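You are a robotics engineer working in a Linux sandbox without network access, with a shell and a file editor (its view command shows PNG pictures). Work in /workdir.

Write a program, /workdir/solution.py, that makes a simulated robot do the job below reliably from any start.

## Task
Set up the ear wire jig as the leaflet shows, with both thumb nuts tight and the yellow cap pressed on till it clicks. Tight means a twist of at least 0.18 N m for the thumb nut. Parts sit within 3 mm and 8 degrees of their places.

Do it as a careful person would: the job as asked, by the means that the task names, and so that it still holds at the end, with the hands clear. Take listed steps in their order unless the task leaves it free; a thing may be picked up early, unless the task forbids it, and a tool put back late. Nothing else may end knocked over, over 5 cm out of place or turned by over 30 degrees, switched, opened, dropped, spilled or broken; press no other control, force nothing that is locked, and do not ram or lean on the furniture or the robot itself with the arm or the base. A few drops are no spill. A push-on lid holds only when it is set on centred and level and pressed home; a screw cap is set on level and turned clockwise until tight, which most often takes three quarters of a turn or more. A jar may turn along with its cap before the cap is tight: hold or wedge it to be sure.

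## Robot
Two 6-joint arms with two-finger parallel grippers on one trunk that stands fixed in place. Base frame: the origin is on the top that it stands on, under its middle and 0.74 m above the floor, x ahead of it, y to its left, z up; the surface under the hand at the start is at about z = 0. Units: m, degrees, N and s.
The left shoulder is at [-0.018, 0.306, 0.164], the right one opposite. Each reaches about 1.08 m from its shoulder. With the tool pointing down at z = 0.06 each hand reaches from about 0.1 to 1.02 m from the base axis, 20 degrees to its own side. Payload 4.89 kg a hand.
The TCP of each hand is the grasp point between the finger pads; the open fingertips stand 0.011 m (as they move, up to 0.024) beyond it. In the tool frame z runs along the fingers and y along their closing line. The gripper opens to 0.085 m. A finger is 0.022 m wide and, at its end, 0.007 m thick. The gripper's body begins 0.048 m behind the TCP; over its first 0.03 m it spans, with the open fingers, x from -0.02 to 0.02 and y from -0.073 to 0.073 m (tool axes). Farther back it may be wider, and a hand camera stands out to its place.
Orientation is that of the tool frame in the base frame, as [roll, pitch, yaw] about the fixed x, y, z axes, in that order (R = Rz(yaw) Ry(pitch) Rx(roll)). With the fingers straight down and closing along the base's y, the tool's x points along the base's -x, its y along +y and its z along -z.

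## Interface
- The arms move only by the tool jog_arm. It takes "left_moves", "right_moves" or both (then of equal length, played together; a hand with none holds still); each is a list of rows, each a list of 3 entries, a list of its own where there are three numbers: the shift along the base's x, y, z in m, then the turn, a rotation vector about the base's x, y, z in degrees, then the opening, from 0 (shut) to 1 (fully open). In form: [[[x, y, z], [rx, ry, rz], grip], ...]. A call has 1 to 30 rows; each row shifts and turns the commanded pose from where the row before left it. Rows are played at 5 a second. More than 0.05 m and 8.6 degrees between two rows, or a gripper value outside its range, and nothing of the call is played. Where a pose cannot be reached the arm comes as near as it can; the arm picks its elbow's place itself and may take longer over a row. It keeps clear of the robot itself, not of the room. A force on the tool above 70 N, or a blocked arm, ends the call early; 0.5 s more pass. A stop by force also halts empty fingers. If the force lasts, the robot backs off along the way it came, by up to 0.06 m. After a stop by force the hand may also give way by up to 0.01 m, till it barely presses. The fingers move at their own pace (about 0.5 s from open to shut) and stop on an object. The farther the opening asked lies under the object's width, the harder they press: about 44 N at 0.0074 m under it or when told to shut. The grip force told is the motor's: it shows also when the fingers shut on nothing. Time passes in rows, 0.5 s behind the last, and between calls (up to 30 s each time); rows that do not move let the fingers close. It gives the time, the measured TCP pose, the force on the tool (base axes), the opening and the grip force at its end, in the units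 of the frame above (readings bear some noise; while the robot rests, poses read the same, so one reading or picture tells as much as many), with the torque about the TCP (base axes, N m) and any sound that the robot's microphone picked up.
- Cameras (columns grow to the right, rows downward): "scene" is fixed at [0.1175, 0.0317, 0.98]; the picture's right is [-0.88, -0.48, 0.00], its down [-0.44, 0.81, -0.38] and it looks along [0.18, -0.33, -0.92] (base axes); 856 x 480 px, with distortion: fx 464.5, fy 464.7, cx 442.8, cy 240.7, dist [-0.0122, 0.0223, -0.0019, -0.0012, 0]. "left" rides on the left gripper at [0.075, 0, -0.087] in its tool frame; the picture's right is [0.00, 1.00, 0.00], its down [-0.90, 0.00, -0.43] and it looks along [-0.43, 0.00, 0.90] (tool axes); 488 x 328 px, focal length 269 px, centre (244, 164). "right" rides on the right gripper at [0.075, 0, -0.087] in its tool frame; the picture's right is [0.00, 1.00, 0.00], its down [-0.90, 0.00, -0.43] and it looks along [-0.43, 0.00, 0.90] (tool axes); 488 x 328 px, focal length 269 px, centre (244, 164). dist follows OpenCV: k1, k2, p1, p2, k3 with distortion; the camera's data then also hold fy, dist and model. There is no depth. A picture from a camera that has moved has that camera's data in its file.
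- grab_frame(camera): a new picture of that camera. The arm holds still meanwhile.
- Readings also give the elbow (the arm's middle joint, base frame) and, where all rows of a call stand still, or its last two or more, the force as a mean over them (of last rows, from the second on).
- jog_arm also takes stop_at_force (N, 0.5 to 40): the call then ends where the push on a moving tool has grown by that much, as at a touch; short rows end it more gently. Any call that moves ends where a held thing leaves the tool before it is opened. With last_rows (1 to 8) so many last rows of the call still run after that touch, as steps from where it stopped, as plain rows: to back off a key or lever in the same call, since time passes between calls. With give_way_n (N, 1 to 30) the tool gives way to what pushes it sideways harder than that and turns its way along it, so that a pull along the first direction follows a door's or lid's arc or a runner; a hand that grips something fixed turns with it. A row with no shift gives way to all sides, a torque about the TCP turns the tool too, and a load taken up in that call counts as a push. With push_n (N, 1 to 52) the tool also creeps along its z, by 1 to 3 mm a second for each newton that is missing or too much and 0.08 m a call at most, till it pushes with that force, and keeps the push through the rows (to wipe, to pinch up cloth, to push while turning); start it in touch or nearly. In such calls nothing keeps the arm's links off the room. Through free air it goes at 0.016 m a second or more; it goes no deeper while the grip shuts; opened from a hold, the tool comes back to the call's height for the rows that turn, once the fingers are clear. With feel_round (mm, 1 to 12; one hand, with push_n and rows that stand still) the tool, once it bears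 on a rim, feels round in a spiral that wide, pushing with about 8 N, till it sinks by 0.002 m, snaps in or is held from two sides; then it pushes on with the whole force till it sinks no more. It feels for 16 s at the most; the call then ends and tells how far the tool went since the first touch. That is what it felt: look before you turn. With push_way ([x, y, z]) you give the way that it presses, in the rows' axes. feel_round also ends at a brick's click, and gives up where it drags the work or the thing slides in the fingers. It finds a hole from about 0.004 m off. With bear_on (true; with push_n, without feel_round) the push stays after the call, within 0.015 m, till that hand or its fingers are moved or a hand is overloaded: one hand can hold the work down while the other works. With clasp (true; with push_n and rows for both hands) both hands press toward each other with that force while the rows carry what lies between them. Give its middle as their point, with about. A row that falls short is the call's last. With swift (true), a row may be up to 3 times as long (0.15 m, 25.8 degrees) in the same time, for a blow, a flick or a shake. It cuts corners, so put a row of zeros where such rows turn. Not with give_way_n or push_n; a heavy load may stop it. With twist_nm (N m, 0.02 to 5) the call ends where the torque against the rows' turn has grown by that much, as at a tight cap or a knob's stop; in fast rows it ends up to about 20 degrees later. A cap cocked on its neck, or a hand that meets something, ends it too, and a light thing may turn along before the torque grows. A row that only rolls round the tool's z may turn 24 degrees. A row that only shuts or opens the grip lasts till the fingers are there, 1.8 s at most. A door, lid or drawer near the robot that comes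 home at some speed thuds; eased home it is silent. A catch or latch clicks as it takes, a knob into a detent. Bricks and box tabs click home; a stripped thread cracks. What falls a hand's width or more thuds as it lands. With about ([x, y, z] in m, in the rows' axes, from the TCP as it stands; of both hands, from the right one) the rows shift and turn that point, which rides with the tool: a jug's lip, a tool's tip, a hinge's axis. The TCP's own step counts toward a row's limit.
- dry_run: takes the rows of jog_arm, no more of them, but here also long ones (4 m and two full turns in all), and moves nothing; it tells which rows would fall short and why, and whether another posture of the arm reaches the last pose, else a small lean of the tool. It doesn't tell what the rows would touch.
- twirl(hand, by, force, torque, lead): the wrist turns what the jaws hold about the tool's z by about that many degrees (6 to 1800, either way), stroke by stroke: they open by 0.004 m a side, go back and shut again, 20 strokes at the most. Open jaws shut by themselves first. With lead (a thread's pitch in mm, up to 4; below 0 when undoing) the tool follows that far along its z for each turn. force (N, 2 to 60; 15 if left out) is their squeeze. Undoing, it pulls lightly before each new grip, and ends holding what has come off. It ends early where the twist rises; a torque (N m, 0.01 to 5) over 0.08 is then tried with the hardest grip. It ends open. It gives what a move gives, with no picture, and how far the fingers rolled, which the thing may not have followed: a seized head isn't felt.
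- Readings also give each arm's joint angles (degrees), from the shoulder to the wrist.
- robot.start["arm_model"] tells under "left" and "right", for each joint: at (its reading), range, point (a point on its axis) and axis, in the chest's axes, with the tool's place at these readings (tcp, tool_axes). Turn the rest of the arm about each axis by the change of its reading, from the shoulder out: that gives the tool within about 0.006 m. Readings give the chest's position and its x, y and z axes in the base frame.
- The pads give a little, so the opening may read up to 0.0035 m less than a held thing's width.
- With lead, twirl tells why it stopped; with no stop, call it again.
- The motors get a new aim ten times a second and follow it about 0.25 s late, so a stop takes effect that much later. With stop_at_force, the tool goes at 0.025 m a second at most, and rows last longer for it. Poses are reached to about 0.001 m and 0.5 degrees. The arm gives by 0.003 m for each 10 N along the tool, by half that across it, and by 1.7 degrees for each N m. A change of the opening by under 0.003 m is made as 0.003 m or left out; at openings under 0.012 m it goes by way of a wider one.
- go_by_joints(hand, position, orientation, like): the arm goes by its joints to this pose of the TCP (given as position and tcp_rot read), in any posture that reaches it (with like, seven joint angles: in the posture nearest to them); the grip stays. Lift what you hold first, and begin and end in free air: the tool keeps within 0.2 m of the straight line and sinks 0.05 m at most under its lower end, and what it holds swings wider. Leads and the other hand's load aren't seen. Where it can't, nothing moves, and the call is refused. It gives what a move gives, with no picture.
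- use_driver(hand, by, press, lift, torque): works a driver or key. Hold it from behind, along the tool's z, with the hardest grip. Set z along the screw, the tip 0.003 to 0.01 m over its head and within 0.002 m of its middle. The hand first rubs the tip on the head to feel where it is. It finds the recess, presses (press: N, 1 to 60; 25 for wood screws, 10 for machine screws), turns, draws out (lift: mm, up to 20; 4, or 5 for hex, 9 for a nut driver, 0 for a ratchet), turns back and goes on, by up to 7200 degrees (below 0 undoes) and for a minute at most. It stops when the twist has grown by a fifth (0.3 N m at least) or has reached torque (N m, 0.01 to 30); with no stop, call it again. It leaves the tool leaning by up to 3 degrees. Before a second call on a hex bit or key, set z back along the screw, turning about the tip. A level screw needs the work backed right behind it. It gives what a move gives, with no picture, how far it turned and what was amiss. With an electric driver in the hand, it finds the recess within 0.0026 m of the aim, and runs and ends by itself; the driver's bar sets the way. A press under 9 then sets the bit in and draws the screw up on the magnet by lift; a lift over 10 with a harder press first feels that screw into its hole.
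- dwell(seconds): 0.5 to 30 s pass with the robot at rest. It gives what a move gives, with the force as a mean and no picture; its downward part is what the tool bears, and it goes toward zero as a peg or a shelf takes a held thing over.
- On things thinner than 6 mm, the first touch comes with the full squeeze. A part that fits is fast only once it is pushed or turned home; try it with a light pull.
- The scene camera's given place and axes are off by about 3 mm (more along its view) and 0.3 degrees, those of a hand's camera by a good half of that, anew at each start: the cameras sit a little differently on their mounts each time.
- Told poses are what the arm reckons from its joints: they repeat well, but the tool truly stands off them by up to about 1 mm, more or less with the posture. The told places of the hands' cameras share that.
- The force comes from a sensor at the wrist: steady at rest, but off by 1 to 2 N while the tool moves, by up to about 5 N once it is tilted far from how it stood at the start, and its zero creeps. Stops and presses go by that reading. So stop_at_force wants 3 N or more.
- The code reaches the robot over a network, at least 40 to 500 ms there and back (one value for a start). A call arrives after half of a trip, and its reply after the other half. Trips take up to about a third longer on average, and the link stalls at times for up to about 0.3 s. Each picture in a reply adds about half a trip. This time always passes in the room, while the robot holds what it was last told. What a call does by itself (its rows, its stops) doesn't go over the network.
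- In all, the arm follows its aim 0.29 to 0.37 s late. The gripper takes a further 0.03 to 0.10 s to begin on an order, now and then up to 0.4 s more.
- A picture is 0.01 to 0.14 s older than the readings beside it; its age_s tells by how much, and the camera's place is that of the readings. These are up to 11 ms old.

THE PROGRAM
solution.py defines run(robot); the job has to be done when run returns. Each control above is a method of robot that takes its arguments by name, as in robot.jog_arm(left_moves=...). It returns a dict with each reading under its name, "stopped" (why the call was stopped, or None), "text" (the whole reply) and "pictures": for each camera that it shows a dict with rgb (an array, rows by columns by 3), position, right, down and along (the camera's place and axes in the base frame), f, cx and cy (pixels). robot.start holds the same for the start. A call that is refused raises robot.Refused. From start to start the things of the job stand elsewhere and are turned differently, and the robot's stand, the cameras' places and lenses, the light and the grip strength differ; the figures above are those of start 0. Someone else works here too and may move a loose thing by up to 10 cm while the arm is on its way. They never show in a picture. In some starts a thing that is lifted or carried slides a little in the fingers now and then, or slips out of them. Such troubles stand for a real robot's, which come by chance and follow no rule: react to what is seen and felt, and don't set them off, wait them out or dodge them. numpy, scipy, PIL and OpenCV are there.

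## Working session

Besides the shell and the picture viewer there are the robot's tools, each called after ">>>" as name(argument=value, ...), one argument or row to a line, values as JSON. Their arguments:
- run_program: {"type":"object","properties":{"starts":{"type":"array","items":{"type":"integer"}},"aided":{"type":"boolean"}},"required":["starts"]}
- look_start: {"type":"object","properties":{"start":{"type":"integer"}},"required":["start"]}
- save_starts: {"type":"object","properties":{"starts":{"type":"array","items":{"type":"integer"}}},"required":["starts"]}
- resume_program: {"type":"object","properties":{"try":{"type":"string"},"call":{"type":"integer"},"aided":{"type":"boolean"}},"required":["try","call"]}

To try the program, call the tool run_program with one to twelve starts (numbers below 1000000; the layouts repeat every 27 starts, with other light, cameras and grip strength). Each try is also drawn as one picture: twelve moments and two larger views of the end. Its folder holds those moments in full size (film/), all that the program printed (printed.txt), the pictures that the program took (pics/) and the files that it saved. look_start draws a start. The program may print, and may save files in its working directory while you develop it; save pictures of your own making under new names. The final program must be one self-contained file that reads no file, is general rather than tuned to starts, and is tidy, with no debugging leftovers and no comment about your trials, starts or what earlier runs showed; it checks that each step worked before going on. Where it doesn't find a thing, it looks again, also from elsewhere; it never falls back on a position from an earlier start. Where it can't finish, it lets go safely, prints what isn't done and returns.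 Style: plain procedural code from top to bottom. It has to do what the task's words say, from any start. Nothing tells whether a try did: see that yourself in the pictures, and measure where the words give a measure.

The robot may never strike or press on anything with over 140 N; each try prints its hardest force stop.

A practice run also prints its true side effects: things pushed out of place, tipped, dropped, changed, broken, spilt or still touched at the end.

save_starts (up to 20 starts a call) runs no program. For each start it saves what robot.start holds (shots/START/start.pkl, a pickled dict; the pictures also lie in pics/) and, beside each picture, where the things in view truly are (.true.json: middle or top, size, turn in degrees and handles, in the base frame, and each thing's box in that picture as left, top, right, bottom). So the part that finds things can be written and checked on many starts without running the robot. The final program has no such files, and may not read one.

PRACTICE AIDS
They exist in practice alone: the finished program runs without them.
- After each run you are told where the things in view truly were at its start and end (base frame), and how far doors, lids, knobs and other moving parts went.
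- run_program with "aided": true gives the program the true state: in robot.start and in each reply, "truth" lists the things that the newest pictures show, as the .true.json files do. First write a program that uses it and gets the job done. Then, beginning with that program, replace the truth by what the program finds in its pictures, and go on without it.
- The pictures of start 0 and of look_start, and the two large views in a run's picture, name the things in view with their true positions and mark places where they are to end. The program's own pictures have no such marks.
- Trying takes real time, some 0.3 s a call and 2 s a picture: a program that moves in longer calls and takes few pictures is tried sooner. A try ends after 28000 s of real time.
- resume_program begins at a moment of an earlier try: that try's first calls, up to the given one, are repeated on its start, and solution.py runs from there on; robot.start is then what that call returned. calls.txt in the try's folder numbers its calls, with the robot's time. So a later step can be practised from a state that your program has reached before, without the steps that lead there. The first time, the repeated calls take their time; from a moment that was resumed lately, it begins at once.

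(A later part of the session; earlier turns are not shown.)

```bash
cd /workdir && cat dev/src/g_*
```

```text
# ---------------------------------------------------------------- finding the parts

RESTING = np.array([0.003, 0.003, 0.0002, 0.001, 0.001, 0.2])
LEANING = np.array([0.01, 0.01, 0.01, 0.2, 0.2, 0.2])


def thing_at(kind, T, score=1.0):
    return dict(kind=kind, pose=T, solids=placed(T, KINDS[kind]["solids"]), score=score)


def middle_of(thing):
    return thing["solids"][0][0][:3, 3]


def colour_of(thing):
    return KINDS[thing["kind"]]["colour"]


def score_of(thing):
    """How sure a thing is, with a leaning toward upright poses."""
    return thing["score"] + 0.04 * thing["pose"][2, 2]


def jig_so_far(s):
    """The solids of the plate, the rack and the parts that are in their seats."""
    return s["fixtures"][:2] + solids_of(s["seated"])


def grown(solids, by):
    return [(T, half + by, is_round) for T, half, is_round in solids]


def paint(s, view):
    """Add masks to a view: where loose parts can show, the bare bench, and each of the parts' colours."""
    height, width = view["open"].shape
    rays = rays_through(view, np.mgrid[1.5:width:4, 1.5:height:4].T)
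    bench, jig, screens = (first_hit(solids, view["eye"][:3, 3], rays) for solids in (
        s["room"][:1], s["fixtures"] + solids_of(s["seated"]), view["screens"] + s["leaflet"] + s["room"][1:]))
    for name, mask in (("free", np.minimum(bench, jig) < screens), ("bare", bench < np.minimum(jig, screens))):
        mask = cv2.resize(np.uint8(mask), (width, height), interpolation=cv2.INTER_NEAREST)
        view[name] = cv2.erode(mask & view["open"], np.ones((7, 7)))
    image = cv2.GaussianBlur(view["image"], (0, 0), 0.6) + 2
    if view["bare"].sum() > 10000:
        s["bench colour"] = np.median(image[view["bare"] > 0], axis=0)
    red, green, blue = np.moveaxis(image / s["bench colour"], 2, 0)
    light = (red + green + blue) / 3
    metre = view["f"] / view["eye"][2, 3]

    def against(operation, size):
        return light / cv2.morphologyEx(light, operation, np.ones((int(size * metre) | 1,) * 2))

    pit = against(cv2.MORPH_CLOSE, 0.009) < 0.62
    grey = (green > 0.72 * red) & (blue > 0.72 * green) & (blue < 1.6 * red)
    pale = grey & (blue > 0.97 * red) & (light > 0.5)
    view["bright"] = np.uint8(pale & (against(cv2.MORPH_OPEN, 0.028) > 1.24))
    # The plate is often as bright as the roller, which then shows only as an island bounded by edges.
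    even = np.uint8(pale & (cv2.morphologyEx(np.log(light), cv2.MORPH_GRADIENT, np.ones((2, 2))) < 0.07))
    even = cv2.erode(even, np.ones((2, 2)), anchor=(0, 0))
    _, labels, stats, _ = cv2.connectedComponentsWithStats(even, connectivity=4)
    island = cv2.dilate(np.uint8(stats[:, 2:4].max(1) < 0.03 * metre)[labels], np.ones((5, 5)))
    view["colours"] = {name: np.uint8(mask) & view["free"] for name, mask in dict(
        blue=(blue > 1.7 * red) & (blue > 0.25),
        red=green < 0.55 * red,
        gold=(blue < np.interp(light, [1.1, 1.6], [0.63, 0.88]) * green) & (green > 0.62 * red) & ~pit,
        black=grey & (against(cv2.MORPH_CLOSE, 0.028) < 0.55),
        white=view["bright"] & (island | view["bare"])).items()}


def likeness(s, thing, views):
    """How well the views show a thing's colour just where it would be: 0 to 1, None if it is out of sight."""
    kind, body = KINDS[thing["kind"]], thing["solids"][:1]
    top = middle_of(thing)[2] + (np.abs(body[0][0][2, :3]) * body[0][1]).max()
    scores, weights = [], []
    for view in views:
        eye = view["eye"][:3, 3]
        if not sample(view["free"], pixels(view, middle_of(thing))[None, None]):
            continue
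        across = np.linalg.svd([middle_of(thing) - eye])[2][1:] * (length(body[0][1]) + 0.004)
        spots = middle_of(thing) + np.mgrid[-1:1:40j, -1:1:40j].T @ across
        at, rays = pixels(view, spots), spots - eye
        depth, around = first_hit(body, eye, rays), first_hit(grown(body, 0.004), eye, rays) < np.inf
        inside = depth < np.inf
        hits = eye + np.where(inside, depth, 0)[..., None] * rays
        counted = around & (sample(view["free"], at) > 0) & ~(inside & (first_hit(jig_so_far(s), eye, rays) < depth))
        share = (counted & inside).sum() / inside.sum()
        if kind["colour"] == "white":
            counted &= ~inside | (hits[..., 2] > top - 0.003)
        for x, y, radius, z in kind["bores"]:
            inside &= length(hits - apply(thing["pose"], np.array([x, y, z]) * MM)) > radius * MM
        if share > 0.5:
            masks = [view["colours"][kind["colour"]]] + [view["bright"]] * (kind["colour"] == "white")
            scores.append(max((counted & inside & shown).sum() / max(1, (counted & (inside | shown)).sum())
                              for shown in (sample(mask, at) > 0 for mask in masks)))
            weights.append(share ** 2 / length(middle_of(thing) - eye))
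    return np.average(scores, weights=weights) if scores else None


def part_edges(kind):
    drawing = KINDS[kind]
    return lambda eye: outline(drawing["solids"], drawing["bores"], eye, 0.0015 if drawing["round"] else 0.003)


def groove_vote(view, T):
    """Above zero if a view shows the grey groove across a wire guide's top, below zero if the top is plain."""
    spots = apply(T, np.mgrid[-6:6.1:0.5, -7:7.1, 12:13].T[0] * MM)
    if angle_between(view["eye"][:3, 3] - T[:3, 3], T[:3, 2]) > 72 or not in_sight(view, spots[:, 12]).all():
        return 0
    red, _, blue = sample(view["image"], pixels(view, spots), cv2.INTER_LINEAR).mean(0).T + 2
    contrast = (red / blue)[6:-6].max() - (red / blue)[[0, -1]].max()
    return min(contrast - 0.08, 0.2) * (contrast > -0.04)


def groove_up(T, views):
    """A wire guide's pose, turned over if the views show that its groove is on the other face."""
    return max(T, T @ pose(z=0.012, roll=180), key=lambda each: sum(groove_vote(view, each) for view in views))


def refined(s, thing, views, spread=RESTING, reaches=(5, 3.5, 2.5, 1.5)):
    """A thing fitted to the edges in the nearest views, and scored by its edges and colour, if it can be there."""
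    views = [view for view in views if in_sight(view, middle_of(thing)[None], s["room"] + s["leaflet"])[0]]
    views = sorted(views, key=lambda view: length(view["eye"][:3, 3] - middle_of(thing)))[:4]
    T, _, support = fit(views, part_edges(thing["kind"]), thing["pose"], spread, reaches, jig_so_far(s))
    thing = thing_at(thing["kind"], groove_up(T, views) if thing["kind"] == "wire guide" else T)
    rim = rim_points(thing["solids"][:1] if KINDS[thing["kind"]]["pinned"] else thing["solids"])
    if min(distance(solid, rim).min() for solid in PEDESTAL + s["room"] + s["fixtures"][:2]) < -0.004:
        support = 0
    return dict(thing, score=np.sqrt(support * (likeness(s, thing, views) or 0)))


def polished(s, thing, views, spread=RESTING):
    """The best of several fits that begin a little beside a thing's pose."""
    for _ in range(3):
        about = pose(*middle_of(thing))
        turn = 0.003 / length(rim_points(thing["solids"]) - middle_of(thing)).max()
        steps = np.diag([0.003] * 3 + [turn] * 3)[spread > 0.002]
        starts = [about @ nudge(step) @ inverse(about) @ thing["pose"] for step in np.vstack([steps, -steps])]
        best = max((refined(s, thing_at(thing["kind"], T), views, spread) for T in starts), key=score_of)
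        if best["score"] < thing["score"] + 0.03:
            break
        thing = best
    return thing


def rests(kind, yaws):
    """The poses in which a part can rest on a level top at z = 0."""
    if KINDS[kind]["round"]:
        turns = [pose(), pose(pitch=180)] + [pose(pitch=90, yaw=yaw) for yaw in yaws]
    else:
        turns = [pose(yaw=yaw) for yaw in yaws]
    return [shifted(T, -part_balls(kind, T)[:, 2].min() * UP) for T in turns]


def level_under(s, point):
    return max(0.0, 0.1 - first_hit(jig_so_far(s), np.r_[point[:2], 0.1], -UP[None])[0])


def centroid(view, kind, T):
    """The middle of the patch that a part's coloured body makes in a view."""
    rim = rim_points(placed(T, KINDS[kind]["solids"][:1]))
    moments = cv2.moments(cv2.convexHull(np.float32(pixels(view, rim))))
    return np.array([moments["m10"], moments["m01"]]) / moments["m00"]


def stretch(view, spots):
    """The heading, in degrees, and the length of a patch."""
    flat = on_level(view, spots, 0.01)[:, :2]
    x, y = np.linalg.eigh(np.cov(flat.T))[1][:, 1]
    return np.degrees(np.arctan2(y, x)), np.ptp(flat @ [x, y])


def identify(s, view, spots, colour, views):
    """The part, at rest on a level top, that best explains a patch in a view, going by all the views."""
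    heading, extent = stretch(view, spots)
    guesses = []
    for kind, drawing in KINDS.items():
        if drawing["colour"] != colour or not 0.3 < extent / (2 * length(drawing["solids"][0][1])) < 2.5:
            continue
        for T in rests(kind, heading + (np.arange(0, 360, 30) if drawing["round"] else np.r_[-5:6:5, 175:186:5])):
            body, whole = (T @ drawing["solids"][0][0])[:3, 3], part_balls(kind, T)[:, :3].mean(0)
            may_sink = T[2, 2] > 0.9 and drawing["pinned"]
            for level, sunk in [(0, 0), (PLATE_TOP, 0), (0.032, 0)] + [(PLATE_TOP, 0.014)] * bool(may_sink):
                middle, top = (on_level(view, spots.mean(0), level - sunk + body[2] * n) for n in (1, 2))
                if abs(level_under(s, middle - body + whole) - level) < 0.004:
                    guess = shifted(T, middle - body)
                    shifts = [middle - on_level(view, centroid(view, kind, guess), middle[2])]
                    # Of a white part, often the top alone stands out.
                    shifts += [(top - middle) * [1, 1, 0]] if colour == "white" else []
                    guesses += [thing_at(kind, shifted(guess, shift)) for shift in shifts]
    hunch = None
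    for some, least in (([view], 0.4), (views, 0.3)):
        scores = np.array([likeness(s, guess, some) or 0 for guess in guesses])
        hunch = dict(guesses[scores.argmax()], score=scores.max() / 2) if guesses else hunch
        guesses = [guesses[i] for i in np.argsort(-scores) if scores[i] > max(least, scores.max() - 0.2)]
    found = sorted((refined(s, guess, views) for guess in guesses[:12]), key=score_of)
    if found and 0.35 < found[-1]["score"] < 0.8:
        found = [polished(s, thing, views) for thing in found[-1 if len(views) > 4 else -4:]]
    return max(found, key=score_of, default=hunch)


def identify_askew(s, view, spots, kind, views):
    """The pose of a part that best explains a patch, if it may lean or lie on anything."""
    body = KINDS[kind]["solids"][:1]
    if KINDS[kind]["round"]:
        turns = [pose(pitch=np.degrees(np.arccos(z)), yaw=137.5 * i) for i, z in enumerate(np.linspace(1, -1, 50))]
    else:
        turns = [pose(roll=roll, pitch=pitch, yaw=stretch(view, spots)[0])
                 for roll in range(0, 360, 45) for pitch in (-15, 0, 15, 90, 165, 180, 195)]
    guesses = []
    for T in turns:
        things = [thing_at(kind, shifted(T, on_level(view, spots.mean(0), height) - (T @ body[0][0])[:3, 3]))
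                  for height in np.arange(0.007, 0.055, 0.006)]
        guesses.append(max((dict(thing, score=likeness(s, thing, views) or 0) for thing in things), key=score_of))
    least = max(0.35, max(guess["score"] for guess in guesses) - 0.25)
    found = []
    for guess in guesses:
        if guess["score"] > least:
            T = fit(views, lambda eye: outline(body, [], eye), guess["pose"], LEANING, (7, 4), jig_so_far(s))[0]
            found.append(refined(s, guess if KINDS[kind]["round"] else thing_at(kind, T), views, LEANING))
    found = [polished(s, thing, views, LEANING) for thing in sorted(found, key=score_of)[-3:]]
    return max(found, key=score_of, default=None)


def patches(s, views):
    """The patches of colour in the views, as (view, pixels, colour), the best seen first."""
    found = []
    for view in views:
        inner = cv2.erode(view["free"], np.ones((5, 5)), borderValue=0)
        for colour, mask in view["colours"].items():
            count, labels, stats, centres = cv2.connectedComponentsWithStats(
                cv2.morphologyEx(mask, cv2.MORPH_OPEN, np.ones((3, 3))))
            for label in range(1, count):
                place = on_level(view, centres[label], 0.01)
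                depth = (place - view["eye"][:3, 3]) @ view["eye"][:3, 2]
                if stats[label, 4] * (depth / view["f"]) ** 2 > 9e-5 and length(place - s["jig"][:3, 3]) < 0.56:
                    spots = np.argwhere(labels == label)
                    rank = length(place - view["eye"][:3, 3]) + (not inner[tuple(spots.T)].all())
                    found.append((rank + 2 * (colour in ("black", "white")), view, spots[:, ::-1], colour))
    return [patch[1:] for patch in sorted(found, key=lambda patch: patch[0])]


def covers(things, view, spots):
    solids = grown(solids_of(things), 0.003)
    rays = rays_through(view, spots[::len(spots) // 50 + 1])
    return (first_hit(solids, view["eye"][:3, 3], rays) < np.inf).mean() > 0.6


def gap_between(thing, other):
    """The gap between two things, going by their rims and middles; below zero where they overlap."""
    return min(distance(solid, np.vstack([rim_points(b["solids"]), middle_of(b)])).min()
               for a, b in ((thing, other), (other, thing)) for solid in a["solids"])


def enter(s, thing):
    """List a thing as loose, unless its place is better explained by one that is listed."""
    rivals = [other for other in s["loose"] if gap_between(thing, other) < -0.0035]
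    if all(thing["score"] > other["score"] for other in rivals):
        s["loose"] = without(s["loose"], rivals) + [thing]


def take_stock(s, views):
    """Bring the list of loose things up to date with new views.  What is no part is kept as a stranger."""
    for view in views:
        paint(s, view)
    doubtful = []
    for thing in list(s["loose"]):
        score = likeness(s, thing, views)
        if score is not None and score < 0.65:
            doubtful.append(thing)
            thing["score"] = min(thing["score"], (thing["score"] + score) / 2)
            if score < 0.3:
                s["loose"] = without(s["loose"], [thing])
    for name in ("strangers", "hunches"):
        s[name] = [thing for thing in s[name]
                   if not any(in_sight(view, middle_of(thing)[None], margin=40)[0] for view in views)]
    unknown = []
    for view, spots, colour in patches(s, views):
        known = [thing for thing in without(s["loose"], doubtful) + s["seated"]
                 if colour in (colour_of(thing), "black", "white")]
        if not covers(known, view, spots):
            thing = identify(s, view, spots, colour, views)
            if thing and thing["score"] > 0.5:
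                enter(s, thing)
                continue
            if thing:
                s["hunches"].append(thing)
            if colour != "white" and view["bare"][tuple(spots.T[::-1])].mean() > 0.9:
                unknown.append((view, spots))
    for view, spots in unknown:
        (x, y), size, yaw = cv2.minAreaRect(np.float32(on_level(view, spots, 0.008)[:, :2] / MM))
        if min(size) > 12 and not covers(s["loose"] + s["strangers"], view, spots):
            s["strangers"].append(dict(solids=[(pose(x * MM, y * MM, 0.007, yaw=yaw), np.r_[size, 14] * MM / 2, False)]))


def survey(s, views=()):
    """Look the whole bench over, each time from other places."""
    views, turn = list(views), next(s["turns"])
    lean, side, away, near = [(0, None, 0.3, -0.16), (28, 90, 0.3, -0.2), (15, 270, 0.36, -0.12)][turn % 3]
    ys = np.linspace(0.3, -0.3, 4) if turn == 0 else np.linspace(0.42, -0.3, 5)
    for x, y in [(0.1, y) for y in ys] + [(near, y) for y in ys[::-1]]:
        with contextlib.suppress(NoWay):
            views.append(look_at(s, apply(s["jig"], [x, y, 0.01]), away, lean, side))
    take_stock(s, views)


def look_round(s, thing, lean=28, views=()):
    """Add two close views of a thing, from new sides, to some views."""
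    rim = rim_points(thing["solids"])
    point, away = (rim.min(0) + rim.max(0)) / 2, 0.18 + 0.4 * np.ptp(rim, axis=0).max()
    for _ in range(2):
        views = [*views, look_at(s, point, away, lean, unlike=views)]
        paint(s, views[-1])
    return views


def examine(s, thing, kind):
    """Look closely at where a thing was seen, and list anew what lies there.

    If nothing sure is seen at rest there, more views are taken, and a part of that kind is sought in any pose.
    """
    def here(point):
        return length((point - middle_of(thing))[:2]) < 0.035

    views = []
    for _ in range(2):
        views = look_round(s, thing, views=views)
        s["loose"] = [other for other in s["loose"] if gap_between(thing, other) > -0.0035]
        take_stock(s, views)
        again = refined(s, thing, views)
        if again["score"] > 0.5:
            enter(s, again)
        best = max((other["score"] for other in s["loose"]
                    if here(middle_of(other)) and colour_of(other) == KINDS[kind]["colour"]), default=0.45)
        if best > 0.76:
            return
    near = [(view, spots) for view, spots, colour in patches(s, views)
            if colour == KINDS[kind]["colour"] and here(on_level(view, spots.mean(0), middle_of(thing)[2]))]
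    for view, spots in near[:2]:
        askew = identify_askew(s, view, spots, kind, views)
        if askew and askew["score"] > best + 0.06:
            best = askew["score"]
            enter(s, askew)


def trust(s, thing):
    """How sure a thing is one of the jig's parts; far from the jig lie those of other work."""
    return thing["score"] - np.interp(length(middle_of(thing) - s["jig"][:3, 3]), [0.38, 0.44], [0, 0.12])


def among(thing, places):
    return any(length((middle_of(thing) - place)[:2]) < 0.03 for place in places)


def find(s, kind):
    """A loose part of a kind, freshly seen from close by.  The longer the search, the less sure it has to be."""
    ever = []
    for least in (0.66, 0.63, 0.6, 0.57, 0.54):
        lately = []
        for looks_left in range(8, -1, -1):
            things = [thing for thing in s["loose"] if thing["kind"] == kind]
            things.sort(key=lambda thing: (distance(s["fixtures"][0], middle_of(thing)) > 0.025, -trust(s, thing)))
            for thing in things:
                if among(thing, lately) and trust(s, thing) > least:
                    return thing
            hunches = [thing for thing in s["loose"] + s["hunches"] if colour_of(thing) == KINDS[kind]["colour"]
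                       and 0.2 < trust(s, thing) < 0.75 and not among(thing, ever)]
            leads = [thing for thing in things if not among(thing, lately)]
            leads += sorted(hunches, key=lambda thing: -trust(s, thing))
            if not leads or not looks_left:
                break
            lately.append(middle_of(leads[0]))
            ever.append(middle_of(leads[0]))
            leads[0]["score"] = min(leads[0]["score"], 0.5)
            with contextlib.suppress(NoWay):
                examine(s, leads[0], kind)
        survey(s)
    raise Trouble(f"no {kind} was found")
```

```bash
cd /workdir && cat dev/src/h_* dev/src/i_*
```

```text
# ---------------------------------------------------------------- choosing a grip

RELEASE = 0.006


def raised(T):
    return shifted(T, 0.03 * UP)


def backed_off(T):
    """Where the hand waits before it goes by way of raised(T) to a pose, and where it returns to."""
    return shifted(raised(T), -0.025 * T[..., :3, 2])


def way_down(T):
    """The pose to travel to before going down to T, and the poses beyond it."""
    return backed_off(T), [raised(T), shifted(T, 0.012 * UP), T]


def alike(kind):
    """The turns that leave a part as it was."""
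    return np.array([pose(yaw=yaw) for yaw in range(0, 360, KINDS[kind]["repeat"])])


@functools.cache
def grips(kind):
    """Ways to hold a part: costs, lower for surer ones, tool poses in the part's frame, widths and openings."""
    found = []
    for x, z, roll, yaw, width, height, dislike in KINDS[kind]["holds"]:
        middle = pose(x * MM, 0, z * MM, roll=roll, yaw=yaw)
        line = apply(middle, np.linspace(-UP, UP, 40) * height / 2 * MM)
        tip = fingertip(width * MM)
        for flip, upend, tilt, past, over in itertools.product(
                (0,) if KINDS[kind]["round"] else (0, 180), (0, 180), range(-80, 91, 10),
                (4.5, 8, 11, 15, 19), (-1.5, 1.8, 3, 5.5)):
            # The fingertip reaches so far past the hold's middle, and stays so far over its lower edge.
            T = pose(pitch=tilt) @ DOWN
            end = (past - 11 * abs(T[0, 0])) * (1 if tilt < 0 else -1), 0, over + 11 * abs(T[2, 0]) - height / 2
            T = middle @ pose(pitch=upend, yaw=flip) @ shifted(T, np.array(end) * MM - tip * T[:3, 2])
            across, _, along = apply(inverse(T), line).T
            on_pad = (np.abs(across) < 0.011) & (along < tip)
            if height * on_pad.mean() > 5.5:
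                cost = 24 / (height * on_pad.mean()) + 80 * abs(across[on_pad].mean()) + dislike
                found += [(cost + extra, T, width * MM, (width + slack) * MM) for slack, extra in ((10, 0), (5, 1.2))]
    if KINDS[kind]["round"]:
        # A part that lies close along something else can still be taken by its two ends.
        tall = rim_points(KINDS[kind]["solids"])[:, 2].max()
        for side, past in itertools.product((-6, 0, 6), (2, 4, 8)):
            T = pose(z=tall / 2, roll=90, yaw=-90) @ shifted(DOWN, [side * MM, 0, fingertip(tall) - past * MM])
            found.append((6 + abs(side) / 10 - past / 5, T, tall, tall + 0.006))
    return [np.array(column) for column in zip(*found)]


def leaning(T):
    """A cost for tool poses that do not point straight down."""
    lean = angle_between(T[..., :3, 2], -UP)
    return np.where(lean < 72, lean / 25, np.inf)


def cramped(s, T, opening, solids, most=np.inf):
    """For tool poses, a cost for leaning and for want of room on the way down to them; inf if it is above most."""
    lean = leaning(T)
    cost = lean.copy()
    for passing in (T, backed_off(T), shifted(T, 0.012 * UP), raised(T)):
        rows = cost < most
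        hand, arm = clearance(s, passing[rows], opening, solids, enough=0.006)
        tight = np.maximum(0, 1.3 - hand / 0.004) ** 2 + np.maximum(0, 1.2 - arm / 0.007) ** 2
        cost[rows] = np.where((hand > 0.0012) & (arm > -0.003), np.maximum(cost[rows], lean[rows] + tight), np.inf)
    return np.where(cost < most, cost, np.inf)


def ways_to_take(s, thing, goals, solids, spare=2):
    """Ways to take a thing so that it can be set down in one of the goals: the best, and some that cost more."""
    costs, in_part, widths, openings = grips(thing["kind"])
    takes = thing["pose"] @ alike(thing["kind"]) @ in_part[:, None]
    puts = goals @ in_part[:, None]
    untaken = costs + leaning(puts).min(1)
    at_least = untaken + leaning(takes).min(1)
    ways, limit = [], 100
    for batch in np.array_split(np.argsort(at_least), len(costs) // 30):
        for opening in np.unique(openings[batch[at_least[batch] < limit]]):
            some = batch[(openings[batch] == opening) & np.isfinite(at_least[batch])]
            take = cramped(s, takes[some], opening, solids, (limit - untaken[some])[:, None]) + costs[some, None]
            put = cramped(s, puts[some], widths[some[0]] + RELEASE, solids, limit - take.min(1, keepdims=True))
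            swing = (joints_for(takes[some])[:, :, None] - joints_for(puts[some])[:, None]) * JOINT_WEIGHTS
            total = take[:, :, None] + put[:, None] + length(swing) / 2
            limit = min(limit, total.min() + spare)
            ways += [dict(cost=total[i, j].min(), take=takes[some[i], j], put=puts[some[i], total[i, j].argmin()],
                          width=widths[some[i]], opening=opening, goals=goals)
                     for i, j in np.argwhere(total.min(2) <= limit)]
    ways.sort(key=lambda way: way["cost"])
    varied, counts = [], Counter()
    for way in ways:
        attitude = tuple(np.round(way["take"][:3, :3], 2).flat)
        counts[attitude] += 1
        varied += [way] * (counts[attitude] < 3)
    return varied[:50]


def least_cost(ways):
    return ways[0]["cost"] if ways else np.inf


def resting_places(s, kind, T, solids):
    """Poses for a part, tilted as in T and turned all ways, on a roomy and handy spot of the bench."""
    spots = apply(s["jig"], np.mgrid[-0.22:0.15:0.01, -0.3:0.31:0.01, 0:1].reshape(3, -1).T)
    room = np.min([distance(solid, spots) for solid in without(solids, s["room"][:1])], axis=0)
    spot = spots[np.argmax(np.minimum(room, 0.1) - 0.3 * np.maximum(0, 0.45 - length(spots - SHOULDER)))]
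    rim = part_balls(kind, T)[:, :3]
    T = shifted(T, -np.r_[rim[:, :2].mean(0), rim[:, 2].min()])
    return np.array([pose(*spot, yaw=yaw) @ T for yaw in range(0, 360, 30)])


def plan(s, thing, seats):
    """Ways to take a thing to its seat, or else to a resting place from which that is easier."""
    kind, solids = thing["kind"], obstacles(s, [thing])
    ways, goals = ways_to_take(s, thing, seats, solids), seats
    for pitch, bother in ((0, 1.5), (90, 2.5 if KINDS[kind]["round"] else 8)):
        if least_cost(ways) < 7:
            break
        if pitch and kind == "bending lever":
            # A lever that lies on its side is set down aslant, and tips onto its foot.
            aslant = np.vstack([resting_places(s, kind, pose(roll=roll), solids) for roll in (-45, 45)])
            return ways or ways_to_take(s, thing, shifted(aslant, 0.003 * UP), solids)
        places = resting_places(s, kind, pose(pitch=pitch), solids)
        distinct = places[:1] if KINDS[kind]["round"] and not pitch else places
        onward = np.resize([least_cost(ways_to_take(s, thing_at(kind, T), goals, solids, 0)) for T in distinct], 12)
        for limit in onward.min() + np.array([0.3, 1.5])[:len(distinct)]:
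            handy = places[onward < limit]
            handy = np.vstack([handy, handy @ pose(yaw=180)]) if pitch else handy
            if len(handy) and limit + bother < least_cost(ways):
                detours = ways_to_take(s, thing, handy, solids)
                ways += [dict(way, cost=max(way["cost"], limit) + bother) for way in detours]
                ways.sort(key=lambda way: way["cost"])
        goals = np.vstack([goals, places[np.isfinite(onward)]])
    return ways


def stand_over(s, poses, opening, solids):
    """Go to above the handiest of some tool poses that the arm can get to; tell which, or None."""
    cost = cramped(s, poses, opening, solids)
    cost += length((joints_for(poses) - joints_for(s["aim"])) * JOINT_WEIGHTS) / 2
    for i in np.argsort(cost)[:12]:
        if np.isfinite(cost[i]) and travel(s, *way_down(poses[i])):
            return poses[i]
    return None


# ---------------------------------------------------------------- taking and setting down


def feel_down(s, T, beyond, force):
    """Go straight to a pose and on below it till the tool meets something; tell how far above the pose that was."""
    stopped = play(s, straight(s["aim"], T, 0.004) + straight(T, shifted(T, -beyond * UP), 0.002),
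                   stop_at_force=force)["stopped"]
    if stopped and "changed by as much" not in stopped:
        raise Trouble(stopped)
    return s["tool"][2, 3] - T[2, 3]


def withdraw(s):
    here = s["aim"]
    move(s, straight(here, raised(here), 0.008) + straight(raised(here), backed_off(here)))


def let_go(s):
    set_opening(s, max(s["width"], s["held"]["width"]) + RELEASE)
    s["held"] = None


def take(s, thing, ways):
    """Take a thing in the first of the ways that the arm can follow to its end, and tell which that was."""
    for way in ways:
        s["opening"] = way["opening"]
        if clear_way(s, *way_down(way["put"])) and travel(s, *way_down(way["take"])):
            break
    else:
        raise NoWay(f"the {thing['kind']} cannot be got at")
    view = snap(s)
    paint(s, view)
    seen = refined(s, thing, [view], RESTING * [0.3, 0.3, 0, 0, 0, 0.1])
    if likeness(s, thing, [view]) is None:
        seen = thing
    if seen["score"] < 0.45 or length(middle_of(seen) - middle_of(thing)) > 0.004:
        raise Trouble(f"the {thing['kind']} is no longer where it was")
    in_hand = inverse(way["take"]) @ thing["pose"]
    tool = seen["pose"] @ inverse(in_hand)
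    move(s, straight(s["aim"], raised(tool)))
    if feel_down(s, tool, 0, 5) > 0.003:
        raise Trouble(f"the fingers met something on the way to the {thing['kind']}")
    set_opening(s, max(0, way["width"] - 0.01))
    if not -0.004 < s["width"] - way["width"] < 0.002:
        set_opening(s, max(way["opening"], s["width"] + RELEASE))
        raise Trouble(f"the fingers did not close on the {thing['kind']}")
    miss = (tool[:3, 3] - s["tool"][:3, 3]) @ tool[:3, :3]
    s["held"] = dict(kind=thing["kind"], pose=shifted(in_hand, miss * [1, 0, 1]), width=way["width"])
    s["loose"] = without(s["loose"], [thing])
    stopped = play(s, straight(s["aim"], raised(s["aim"]), 0.005), stop_at_force=30)["stopped"]
    if stopped:
        if s["width"] > way["width"] - 0.005:
            let_go(s)
        raise Trouble(f"the {thing['kind']} did not come along")
    s["clicked"] &= thing["kind"] != "pivot cap"
    move(s, straight(s["aim"], backed_off(tool)))
    return way


def check_hold(s, view):
    """Measure in a view how the held part sits in the fingers."""
    view = dict(view, eye=inverse(view["tool"]) @ view["eye"], screens=[])
    spread = [0.001, 0.0003, 0.0002, 0, 0.01, 0]
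    T = fit([view], part_edges(s["held"]["kind"]), s["held"]["pose"], spread, (4, 3, 2, 1.5))[0]
    s["held"] = dict(s["held"], pose=T)


def plate_offset(s, view):
    """How far off its known place the plate appears in a view: the arm's own error in that posture."""
    screens = s["fixtures"][2:] + solids_of(s["seated"])
    if s["held"]:
        screens += placed(view["tool"] @ s["held"]["pose"], KINDS[s["held"]["kind"]]["solids"])
    T, _, support = fit([view], plate_edges, s["jig"], [0.001, 0.001, 0.0002, 0, 0, 0], (4, 3, 2, 1.5), grown(screens, 0.001))
    return (T - s["jig"])[:3, 3] * (support > 0.3)


def put_down(s, places):
    """Set the held part down on the bench."""
    held = s["held"]
    tool = stand_over(s, places @ inverse(held["pose"]), held["width"] + RELEASE, without(obstacles(s), s["room"][:1]))
    if tool is None:
        raise NoWay(f"there is no way to put the {held['kind']} down")
    move(s, straight(s["aim"], raised(tool)))
    feel_down(s, tool, 0.02, 4)
    s["loose"].append(thing_at(held["kind"], tool @ held["pose"]))
    let_go(s)
    move(s, straight(s["aim"], s["aim"] @ pose(z=-0.015), 0.004))
    withdraw(s)


def insert(s, seats):
    """Bring the held part into its seat, as far as it goes without being fastened."""
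    kind, width = s["held"]["kind"], s["held"]["width"]
    entry, proud = KINDS[kind]["entry"] * MM, KINDS[kind]["proud"] * MM
    tool = stand_over(s, seats @ inverse(s["held"]["pose"]), width + RELEASE, obstacles(s))
    if tool is None:
        raise NoWay(f"the {kind} cannot be brought to its seat as it is held")
    seat = tool @ s["held"]["pose"]
    for push, wide in ((10, 2.5), (15, 5)):
        for height in (0.03, entry + 0.004, entry + 0.003):
            view = snap(s)
            check_hold(s, view)
            tool = shifted(seat, plate_offset(s, view)) @ inverse(s["held"]["pose"])
            if feel_down(s, shifted(tool, height * UP), 0, 6) > 0.002:
                break
        if feel_down(s, shifted(tool, proud * UP), 0.006, 7) < 0.002:
            return
        reply = play(s, [s["aim"]] * 2, push_n=push, feel_round=wide, push_way=[0, 0, -1])
        s["aim"] = s["tool"]
        if s["width"] < width - 0.005:
            raise Trouble(f"the {kind} left the fingers")
        if s["tool"][2, 3] - tool[2, 3] < (entry + proud) / 2 or "it sank" in reply["text"]:
            return
        move(s, straight(s["aim"], raised(tool), 0.008))
    raise Trouble(f"the {kind} did not go into its seat")


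# ---------------------------------------------------------------- fastening and checking

TIGHT = 0.27


def come_down_on(s, point, opening, swing):
    """Bring the fingertips down to a point, and tell how far above it they were stopped.

    The hand stands as upright as it can, with room to sink further and to roll by swing degrees either way.
    """
    s["opening"] = opening
    outward = np.degrees(np.arctan2(*(point - SHOULDER)[1::-1]))
    for lean in (0, 1.5, 3, 5, 10, 20):
        over = pose(*point, pitch=lean, yaw=outward)
        poses = np.array([over @ pose(z=fingertip(opening), yaw=yaw) @ DOWN for yaw in range(0, 360, 15)])
        for roll in (-swing, 0, swing):
            poses = poses[clearance(s, poses @ pose(z=0.005, yaw=roll), opening, [])[1] > 0.007]
        if len(poses) and (tool := stand_over(s, poses, opening, obstacles(s))) is not None:
            return feel_down(s, tool, 0, 5)
    raise NoWay("the hand cannot stand upright there")


def tighten(s, seat):
    """Run down the thumb nut that stands on its stud, some turns at a time, till it is tight."""
    for _ in range(12):
        if come_down_on(s, apply(seat, [0, 0, 0.0095]), 0.034, 45) > 0.002:
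            raise Trouble("the fingers do not get round the thumb nut")
        reply = note(s, s["robot"].twirl(hand="right", by=800, force=30, torque=TIGHT, lead=1))
        s["aim"] = s["tool"]
        set_opening(s, 0.036)
        withdraw(s)
        if "rose to the torque" in reply["text"]:
            return
    raise Trouble("the thumb nut did not get tight")


def press(s, thing, force):
    """Press on a thing's top with the shut fingers, harder and harder, till it clicks or the force is reached."""
    top = np.r_[thing["pose"][:2, 3], rim_points(thing["solids"])[:, 2].max()]
    come_down_on(s, top - 0.002 * UP, 0, 0)
    touch, rest = s["aim"], s["force"][2]
    for depth in np.arange(0.002, 0.03, 0.0015):
        if play(s, [shifted(touch, -depth * UP)])["stopped"] or s["clicked"] or s["force"][2] - rest > force:
            break
    play(s, straight(s["aim"], touch, 0.004))
    withdraw(s)


def straighten(s, seat):
    """Turn the lever into line, by shutting the fingers on its handle where that should be."""
    poses = np.array([seat @ pose(0.135, 0, 0.006, pitch=tilt, yaw=yaw) @ pose(z=fingertip(0.03)) @ DOWN
                      for tilt in range(-30, 31, 15) for yaw in (0, 180)])
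    s["opening"] = 0.034
    tool = stand_over(s, poses, s["opening"], obstacles(s))
    if tool is None or feel_down(s, tool, 0, 5) > 0.003:
        raise Trouble("the fingers do not get round the lever's handle")
    set_opening(s, 0.013)
    set_opening(s, 0.026)
    withdraw(s)


def as_seated(s, kind, seat, views):
    """A part as it is found at its seat in some views, with how far its middle is above and beside its place."""
    views = [dict(view, eye=shifted(view["eye"], -plate_offset(s, view))) for view in views]
    guesses = [thing_at(kind, shifted(seat, up * UP)) for up in np.arange(0, 0.016, 0.003)]
    spread = [0.0005, 0.0005, 0.003, 0.03, 0.03, 0.03]
    thing = max((refined(s, guess, views, spread) for guess in guesses), key=score_of)
    x, y, z = (rim_points(thing["solids"]) - rim_points(guesses[0]["solids"])).mean(0)
    return dict(thing, height=z, aside=np.hypot(x, y))


def inspect(s, kind, seat):
    """Look closely at a seat.  Returns the part that is in it, or None."""
    views = []
    for least in (0.62, 0.55):
        views = look_round(s, thing_at(kind, seat), 40, views)
        thing = as_seated(s, kind, seat, views)
        in_line = length((thing["pose"] - seat)[:2, 3]) < 0.0025 and angle_between(thing["pose"][:3, 2], UP) < 7
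        if thing["score"] > least and in_line:
            s["loose"] = [other for other in s["loose"] if gap_between(thing, other) > -0.0035]
            return thing
    return None
```

```bash
cd /workdir && cat dev/src/z_*; cat dev/build.py dev/ed.py dev/trace.txt; cat dev/t_reach.py
```

```text
# ---------------------------------------------------------------- the job

HOME = 0.002


def recover(s):
    """After trouble: get the hand empty and clear of everything."""
    note(s, s["robot"].dwell(seconds=2))
    s["aim"], held = s["tool"], s["held"]
    dropped = held and s["width"] < held["width"] - 0.005
    if dropped:
        s["held"] = None
    if s["tool"][2, 3] < 0.09:
        with contextlib.suppress(Trouble):
            withdraw(s)
    if dropped:
        take_stock(s, look_round(s, thing_at(held["kind"], pose(*s["tool"][:2, 3]))))
        survey(s)
    elif held:
        for tilt in (np.eye(4), pose(pitch=90), s["tool"] @ held["pose"]):
            with contextlib.suppress(NoWay):
                return put_down(s, resting_places(s, held["kind"], tilt, obstacles(s)))
        raise NoWay(f"there is no way to put the {held['kind']} down")


def clear_away(s, thing):
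    """Move a loose part that is in the way to a roomy spot; forget it if a close look does not bear it out."""
    examine(s, thing, thing["kind"])
    there = [other for other in s["loose"] if gap_between(thing, other) < -0.0035]
    thing = max(there, key=score_of, default=None)
    if thing and trust(s, thing) > 0.66:
        kind, solids = thing["kind"], obstacles(s, [thing])
        places = np.vstack([resting_places(s, kind, T, solids) for T in rests(kind, [0])])
        put_down(s, take(s, thing, ways_to_take(s, thing, places, solids))["goals"])
    elif thing and thing["score"] < 0.66:
        s["loose"] = without(s["loose"], there)


def neighbours(s, things, within):
    """The other loose things that are close to some things, the nearest first."""
    others = without(s["loose"], things)
    gaps = [min(gap_between(thing, other) for thing in things) for other in others]
    return [others[i] for i in np.argsort(gaps) if gaps[i] < within]


def fetch(s, kind, seat):
    """Find a part and set it into its seat, by way of resting places where it has to be gripped anew."""
    seats, fitted = seat @ alike(kind), thing_at(kind, seat)
    for other in neighbours(s, [fitted], 0.004):
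        if other["kind"] != kind:
            clear_away(s, other)
    for _ in range(5):
        thing = find(s, kind)
        ways = plan(s, thing, seats)
        if not ways and (in_the_way := neighbours(s, [thing, fitted], 0.04)):
            clear_away(s, in_the_way[0])
            continue
        way = take(s, thing, ways)
        if way["goals"] is seats:
            insert(s, seats)
            let_go(s)
            return withdraw(s)
        put_down(s, way["goals"])
    raise Trouble(f"no fitting grip on the {kind} was found")


def fasten(s, thing, seat):
    """Tighten, press home or line up a part that is in its seat, if it needs that; returns it as it is then seen."""
    kind = thing["kind"]
    if kind == "thumb nut":
        tighten(s, seat)
    elif kind == "pivot cap":
        press(s, thing, 55)
        if not s["clicked"]:
            raise Trouble("the pivot cap did not click")
    elif kind != "bending lever" and thing["height"] > HOME:
        press(s, thing, 25)
    elif kind == "bending lever" and thing["height"] < HOME < thing["aside"]:
        straighten(s, seat)
    else:
        return thing
    return inspect(s, kind, seat)


def do_step(s, kind, seat, look_first=False):
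    """Fit one part and see that it sits.  After trouble the step goes on from how things then stand."""
    trouble = None
    for _ in range(10):
        try:
            if trouble:
                recover(s)
            thing = look_first and inspect(s, kind, seat)
            look_first = True
            if not thing:
                fetch(s, kind, seat)
                thing = inspect(s, kind, seat)
            thing = thing and fasten(s, thing, seat)
            if thing and thing["height"] < HOME:
                return s["seated"].append(thing_at(kind, seat))
            if thing and kind != "thumb nut":
                s["loose"].append(thing)
                look_first = False
            survey(s)
            raise Trouble(f"the {kind} does not sit in its place")
        except (Trouble, s["robot"].Refused) as why:
            trouble = why
    raise Trouble(trouble)


def get_bearings(s):
    """Find the jig, the leaflet and the loose parts."""
    for tries_left in (2, 1, 0):
        try:
            clear_the_stage(s)
            find_jig(s)
            find_leaflet(s)
            return survey(s, calibrate(s))
        except Trouble:
            if not tries_left:
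                raise
            recover(s)


def check_all(s):
    """Look the finished jig over, and see again to any part that does not seem to sit."""
    views = look_round(s, dict(solids=s["fixtures"][:1]))
    for thing in list(s["seated"]):
        kind, seat, others = thing["kind"], thing["pose"], without(s["seated"], [thing])
        seen = as_seated(dict(s, seated=others), kind, seat, views)
        if seen["score"] < 0.5 or seen["height"] > 0.003 or seen["aside"] > HOME:
            s["seated"] = others
            do_step(s, kind, seat, look_first=True)


def stand_clear(s):
    """Leave the hand empty and high above the bench."""
    for _ in range(3):
        with contextlib.suppress(Trouble, s["robot"].Refused):
            recover(s)
            if travel(s, pose(0.3, -0.25, 0.4) @ DOWN):
                return
    if s["held"]:
        with contextlib.suppress(Trouble):
            feel_down(s, s["aim"], s["aim"][2, 3], 4)
            let_go(s)
            withdraw(s)


def run(robot):
    s = dict(robot=robot, room=[], leaflet=[], fixtures=[], loose=[], strangers=[], hunches=[], seated=[], barred=[],
             held=None, clicked=False, opening=FULLY_OPEN, mount=np.eye(4), turns=itertools.count())
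    note(s, robot.start)
    s["aim"], s["camera"] = s["tool"], inverse(s["tool"]) @ told_pose(robot.start["pictures"]["right"])
    try:
        get_bearings(s)
        for kind, seat in STEPS:
            do_step(s, kind, s["jig"] @ seat)
        check_all(s)
        print("The jig is set up.")
    except (Trouble, robot.Refused) as why:
        missing = Counter(kind for kind, _ in STEPS) - Counter(thing["kind"] for thing in s["seated"])
        print(f"Stopped, as {why}.  Not fitted: {', '.join(missing.elements()) or 'none, but not all is checked'}.")
    stand_clear(s)
import glob,sys
# build.py final | dev | <extra run file>
mode=sys.argv[1]
src=''.join(open(f).read() for f in sorted(glob.glob('/workdir/dev/src/[a-z]*.py')))
if mode not in('final','dev'): src+='\n'+open(mode).read()
if mode!='final': src+='\nTRACE='+repr(open('/workdir/dev/trace.txt').read().split())+'\n'+open('/workdir/dev/debug.py').read()
compile(src,'solution.py','exec')
open('/workdir/solution.py','w').write(src.rstrip()+'\n')
print(len(src.splitlines()),'lines')
def sub(p,a,b):
    import glob
    p=glob.glob('/workdir/dev/src/'+p+'*')[0];t=open(p).read();assert t.count(a)==1,(p,a,t.count(a));open(p,'w').write(t.replace(a,b))
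def between(p,a,b,new):
    import glob
    p=glob.glob('/workdir/dev/src/'+p+'*')[0];t=open(p).read();i=t.index(a);j=t.index(b,i+1) if b else len(t);open(p,'w').write(t[:i]+new+t[j:])
find take put_down insert tighten press as_seated recover survey feel_down do_step check_all
# can dropped parts be got at?  random resting poses, half of them against an edge
exec(open('/workdir/dev/lib.py').read())
from multiprocessing import Pool
TR=pickle.load(open('/workdir/dev/truth27.pkl','rb'))
def one(seed):
    rng=np.random.default_rng(seed);lay=int(rng.integers(27));s=dict(blank(),**TR[lay][0]);set_jig(s,s['jig']);s['loose']=[];s['strangers']=[]
    k=int(rng.integers(11));kind,seat=STEPS[k];s['seated']=[thing_at(a,s['jig']@b) for a,b in STEPS[:k]]
    R=KINDS[kind]['round'];st=rng.choice(3,p=[.3,.15,.55] if R else [.4,.3,.3])
    turn=([pose(),pose(pitch=180*(k!=5)),pose(pitch=90)] if R else [pose(),pose(roll=180 if k==0 else -90),pose(roll=90)])[st]
    hard=s['fixtures']+solids_of(s['seated'])+PEDESTAL+s['leaflet']
    while True:
        T=pose(yaw=rng.uniform(0,360))@turn;b=part_balls(kind,T)[:,:3];T=shifted(T,-np.r_[b[:,:2].mean(0),b[:,2].min()])
        p=apply(s['jig'],[rng.uniform(-.15,.14),rng.uniform(-.22,.18),0]);lv=level_under(s,p)
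        T=shifted(T,p*[1,1,0]+lv*UP)
        others=dict(solids=[x for x in hard if x[0][2,3]+x[1][2]>lv+.001])
        gap=lambda T:gap_between(thing_at(kind,T),others)
        if gap(T)>0 and lv<.03: break
    touch=False
    if seed%2:
        d=np.r_[unit(rng.normal(size=2)),0]*.001
        for _ in range(60):
            N=shifted(T,d)
            if abs(level_under(s,part_balls(kind,N)[:,:3].mean(0))-lv)>.001 and gap(N)>0: break
            if gap(N)<0: touch=True;break
            T=N
    t0=time.process_time();thing=thing_at(kind,T);seats=s['jig']@seat@alike(kind);chain=[];first=xyz(inverse(s['jig'])@T)
    for _ in range(4):
        s['loose']=[thing];W=plan(s,thing,seats)
        if not W: chain.append('FAIL');break
        chain.append(round(float(W[0]['cost']),1))
        if W[0]['goals'] is seats: break
        T=W[0]['put']@inverse(W[0]['take'])@thing['pose']
        if k==3 and T[2,2]<.9: T=pose(*T[:2,3],yaw=np.degrees(np.arctan2(T[1,0],T[0,0])))
        thing=thing_at(kind,T)
    else: chain.append('LOOP')
    return seed,lay,kind,first.round().astype(int).tolist(),touch,chain,round(time.process_time()-t0)
ids=eval(sys.argv[1]);R=[]
for r in Pool(2).imap_unordered(one,ids):
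    R.append(r)
    if isinstance(r[5][-1],str) or len(ids)<12 or r[6]>60: print(*r,flush=True)
if R: print(Counter(r[5][-1] if isinstance(r[5][-1],str) else len(r[5]) for r in R),'cpu',np.percentile([r[6] for r in R],[50,90,100]))
```

```bash
cd /workdir && python dev/build.py dev && cat dev/debug.py && cat dev/sum.py dev/ends.py dev/show.py && cat dev/lib.py
```

```text
1769 lines

# ---- development only
import pickle as _pickle, time as _time, traceback as _tb, sys as _sys
_log = open('log.txt', 'w', buffering=1)
_views = []
_D = dict(n=0, clock=0, truth=None)
def xyz(T): return np.r_[T[:3,3]*1000,Rotation.from_matrix(T[:3,:3]).as_euler('xyz',degrees=True)].round(1).tolist()
def _short(v):
    if isinstance(v,np.ndarray): return xyz(v) if v.shape==(4,4) else (v.round(4).tolist() if v.size<10 else f'arr{v.shape}')
        if 'image' in v: return f"view{v.get('n')}"
        if 'robot' in v: return 's'
        if 'text' in v: return 'reply'
        return {k:_short(x) for k,x in v.items() if k not in('solids','views')}
    if isinstance(v,(list,tuple)): return [_short(x) for x in v] if len(v)<14 else f'list{len(v)}'
    if isinstance(v,(float,np.floating)): return round(float(v),4)
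    return v
def log(*a): print(f"[{_D['n']} {_D['clock']:.0f}s cpu{_time.process_time():.0f}]", *a, file=_log)
def _trace(name):
    f = globals().get(name)
    if not f: return
    def g(*a, **k):
        try: r = f(*a, **k)
        except Exception as e:
            log('!!', name, repr(e)); raise
        log(name, str(_short([x for x in a if not (isinstance(x,dict) and 'robot' in x)]))[:260], str(_short(k) or '')[:100], '->', _short(r)); return r
    globals()[name] = g
class _Robot:
    def __init__(self, robot): self._r = robot; self.start = robot.start; self.Refused = robot.Refused
    def __getattr__(self, name):
        def call(**k):
            _D['n'] += 1
            try: r = getattr(self._r, name)(**k)
            except Exception as e:
                log('REFUSED', name, e); raise
            _D['clock'] = r.get('clock', _D['clock'])
            if name == 'grab_frame': _D['truth'] = r.get('truth')
            elif name == 'dry_run':
                if 'would fall' in r['text']: log('  dry', r['text'][-150:])
            else:
                extra = [l for l in r['text'].split('\n') if not l.startswith(('left_', 'right_', 'chest', 'clock'))]
                o = {a: _short(b) for a, b in k.items() if 'moves' not in a}
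                log('  ', name, len(k.get('right_moves', [])), o or '', r['right_position'], r['right_tcp_rot'], 'F', r['right_force'], 'M', r['right_moment'], 'w', r['right_opening'], r['right_grasp_force'], r['stopped'] or '', extra or '')
            return r
        return call
_make_view = make_view
def make_view(s, picture):
    v = _make_view(s, picture); v['n'] = _D['n']
    _views.append(dict(n=_D['n'], picture=picture, truth=_D['truth'], s={k: (list(x) if isinstance(x,list) else x) for k, x in s.items() if k in ('tool','width','opening','mount','jig','room','leaflet','fixtures','aim','camera')},
        things={k:[{a:b for a,b in t.items() if a!='views'} for t in s[k]] for k in ('loose','seated')}, held=s['held'] and {a:b for a,b in s['held'].items() if a!='views'}))
    return v
for _n in TRACE: _trace(_n)
_run = run
def run(robot):
    try: _run(_Robot(robot))
    except Exception:
        log(_tb.format_exc()); raise
    finally:
        for v in _views: v['picture'] = dict(v['picture'], rgb=cv2.imencode('.png', v['picture']['rgb'])[1])
        _pickle.dump(_views, open('views.pkl', 'wb'))
# sum.py 017 : troubles and true end state per try
exec(open('/workdir/dev/lib.py').read())
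import re
for f in sorted(glob.glob(f'/workdir/runs/{sys.argv[1]}_*')):
    n=int(f.split('start')[1]);o=[];last=None
    for l in open(f+'/log.txt'):
        if '!!' in l and l[:6]!=last:
            last=l[:6];o.append(l[1:].split()[0]+' '+re.sub(r"Trouble|NoWay|stopped in row \d+ \(right hand\): |; the commanded.*|[()'\n]|the ",' ',l.split('!! ')[1]).replace('  ',' ').replace('  ',' ')[:48])
    print(n,open(f+'/printed.txt').read().strip()[-150:],l.split(']')[0][1:],';'.join(o[:int(sys.argv[2]) if sys.argv[2:] else 8]))
# last true place of every part against its seat (aided runs)
exec(open('/workdir/dev/lib.py').read())
for f in sorted(glob.glob('/workdir/runs/'+sys.argv[1]+'_*')):
    L=pickle.load(open(f+'/views.pkl','rb'));n=int(f.split('start')[1]);J=pose(*(np.array([.3303,-.280,0])+off(n)));out=[]
    for kind,seat in STEPS:
        r=rim_points(placed(J@seat,KINDS[kind]['solids']));c=(r.min(0)+r.max(0))/2;d=None
        for v in L[::-1][:8]:
            tr=[t for t in true_things(v['truth']) if t['name']==kind and length(t['centre']-c)<.02]
            if tr: d=f"{length(tr[0]['centre']-c)*1000:.1f}"+(f"/{tr[0]['tilt']}" if tr[0]['tilt'] else '')+(f"y{tr[0]['yaw']:.0f}" if 'lever' in kind else '');break
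        out.append(d or '-')
    print(n,*out)
# show.py run from to : condensed log
import sys,re,glob
f=glob.glob('/workdir/runs/'+sys.argv[1].replace('/','_start'))[0];a,b=(int(x) for x in (sys.argv[2:4] or (0,9999)));pat=sys.argv[4] if len(sys.argv)>4 else ''
for l in open(f+'/log.txt'):
    m=re.match(r'\[(\d+) (\d+)s cpu\d+\] *(.*)',l)
    if not m: print(l.rstrip());continue
    if not a<=int(m[1])<=b or not re.search(pat,l): continue
    t=m[3]
    for x,y in ((r"'head pan[^']*'(, )?",''),(r"'hardest press[^']*'(, )?",''),(r'"right joints allow[^"]*"(, )?',''),(r'stopped in row \d+ .right hand.: (.*?); the comm.*?(?=\[)',r'\1 '),(r"(?<!Trouble.)(, )?[\"']stopped in row.*",''),(r' M \[.*?\]',''),(r' \[\]$',''),(r"\[[\"']stopped in row.*",''),('the force on the tool changed by as much as was asked','TOUCH'),(r"; the commanded pose[^'\"]*",''),(r"'",''),(', ',' '),(r'stop_at_force','saf'),(r'kind: |pose: |np\.\w+',''),(r'(\d)\.0\b',r'\1'),(r'\b0\.',r'.'),('jog_arm','j'),('the right tool went since the first touch','went')): t=re.sub(x,y,t)
    print(m[1],t[:230])
# loads the solution's sources into the caller's namespace, plus helpers to load saved pictures as views
import glob,pickle,json,os,sys,time
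for _f in sorted(glob.glob('/workdir/dev/src/[a-y]*.py')): exec(compile(open(_f).read(),_f,'exec'))
np.set_printoptions(suppress=True,precision=4,linewidth=160)
def picture(path):
    d=json.load(open(path.replace('.png','.json')))
    d={k:(np.array(v) if isinstance(v,list) else v) for k,v in d.items()}
    d['rgb']=cv2.imread(path)[:,:,::-1].copy(); return d
def blank(): return dict(room=[],leaflet=[],fixtures=[],loose=[],strangers=[],hunches=[],seated=[],held=None,barred=[],opening=0.085,width=0.085,mount=np.eye(4))
def save(name,im): cv2.imwrite(name,np.ascontiguousarray(np.clip(im,0,255).astype(np.uint8)[:,:,::-1]) if im.ndim==3 else im)
def grid(ims,cols):
    h=max(i.shape[0] for i in ims);w=max(i.shape[1] for i in ims)
    M=np.zeros(((len(ims)+cols-1)//cols*h,cols*w,3),np.uint8)
    for k,i in enumerate(ims): M[k//cols*h:k//cols*h+i.shape[0],k%cols*w:k%cols*w+i.shape[1]]=np.clip(i if i.ndim==3 else i[...,None],0,255)
    return M
def xyz(T): return np.r_[T[:3,3]*1000,Rotation.from_matrix(T[:3,:3]).as_euler('xyz',degrees=True)].round(1)
OFFY=[0,-.05,-.3,0,-.3,0,0,0,-.1,-.3,-.2,-.2,0,-.15,0,-.1,0,-.2,-.3,-.05,0,-.2,-.35,-.05,0,-.2,0]
def off(s): return np.array([-.05 if s%27 in (15,22) else 0,OFFY[s%27],0])
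def load_run(folder):
    L=pickle.load(open(folder+'/views.pkl','rb'))
    for v in L: v['picture']['rgb']=cv2.imdecode(v['picture']['rgb'],1)
    return L
def true_things(tr):
    if isinstance(tr,dict): tr=tr.get('things') or sum([x['things'] if isinstance(x,dict) else x for x in tr.values()],[])
    return tr or []
DATA=sorted(glob.glob('/workdir/runs/01[1-3]_start*'),key=lambda f:int(f.split('start')[1])%27)
def dataset(folder):
    """state, views (calibrated), merged truth"""
    L=load_run(folder); s=blank(); s.update(L[-1]['s']); set_jig(s,s['jig']); s.setdefault('camera',inverse(L[3]['s']['tool'])@told_pose(L[3]['picture'])); views=[]; T={}
    for v in L:
        w=make_view(dict(s,tool=v['s']['tool'],width=v['s']['width']),v['picture']); w['n']=v['n']; w['truth']=true_things(v['truth']); views.append(w)
        for t in w['truth']:
            if not any(u['name']==t['name'] and length(np.array(u['centre'])-t['centre'])<0.004 for u in T.values()): T[len(T)]=t
    return s,views,list(T.values())
def crop(v,p,r=0.03,n=160,things=(),image=None):
    rr=r/((p-v['eye'][:3,3])@v['eye'][:3,2])*v['f'];y,x=np.mgrid[-rr:rr:n*1j,-rr:rr:n*1j];c=pixels(v,p)
    im=np.clip(sample(v['image'] if image is None else image,c+np.dstack([x,y]),cv2.INTER_CUBIC),0,255)
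    if image is None: im=np.clip(im*150/max(60,np.median(im)),0,255)
    im=np.ascontiguousarray(im.astype(np.uint8))
    for t in things:
        P,_=part_edges(t['kind'])(apply(inverse(t['pose']),v['eye'][:3,3]))
        for q in (pixels(v,apply(t['pose'],P))-c+rr)/(2*rr)*(n-1): cv2.circle(im,(int(round(q[0])),int(round(q[1]))),1,(0,255,255),-1)
    return im
def maskim(v):
    im=np.dstack([v['free']*90.]*3).astype(np.float32)
    for c,col in dict(blue=(0,80,255),red=(255,0,0),gold=(255,200,0),black=(160,0,200),white=(255,255,255)).items(): im[v['colours'][c]>0]=col
    return im
def restore(v):
    """state and view of one logged picture"""
    s=blank(); s.update(v['s']); s.update({k:list(x) for k,x in v['things'].items()}); s['held']=v['held']
    w=make_view(s,v['picture']); w['n']=v['n']; w['truth']=true_things(v['truth']); return s,w
import warnings; warnings.filterwarnings('ignore',message='Gimbal')
```

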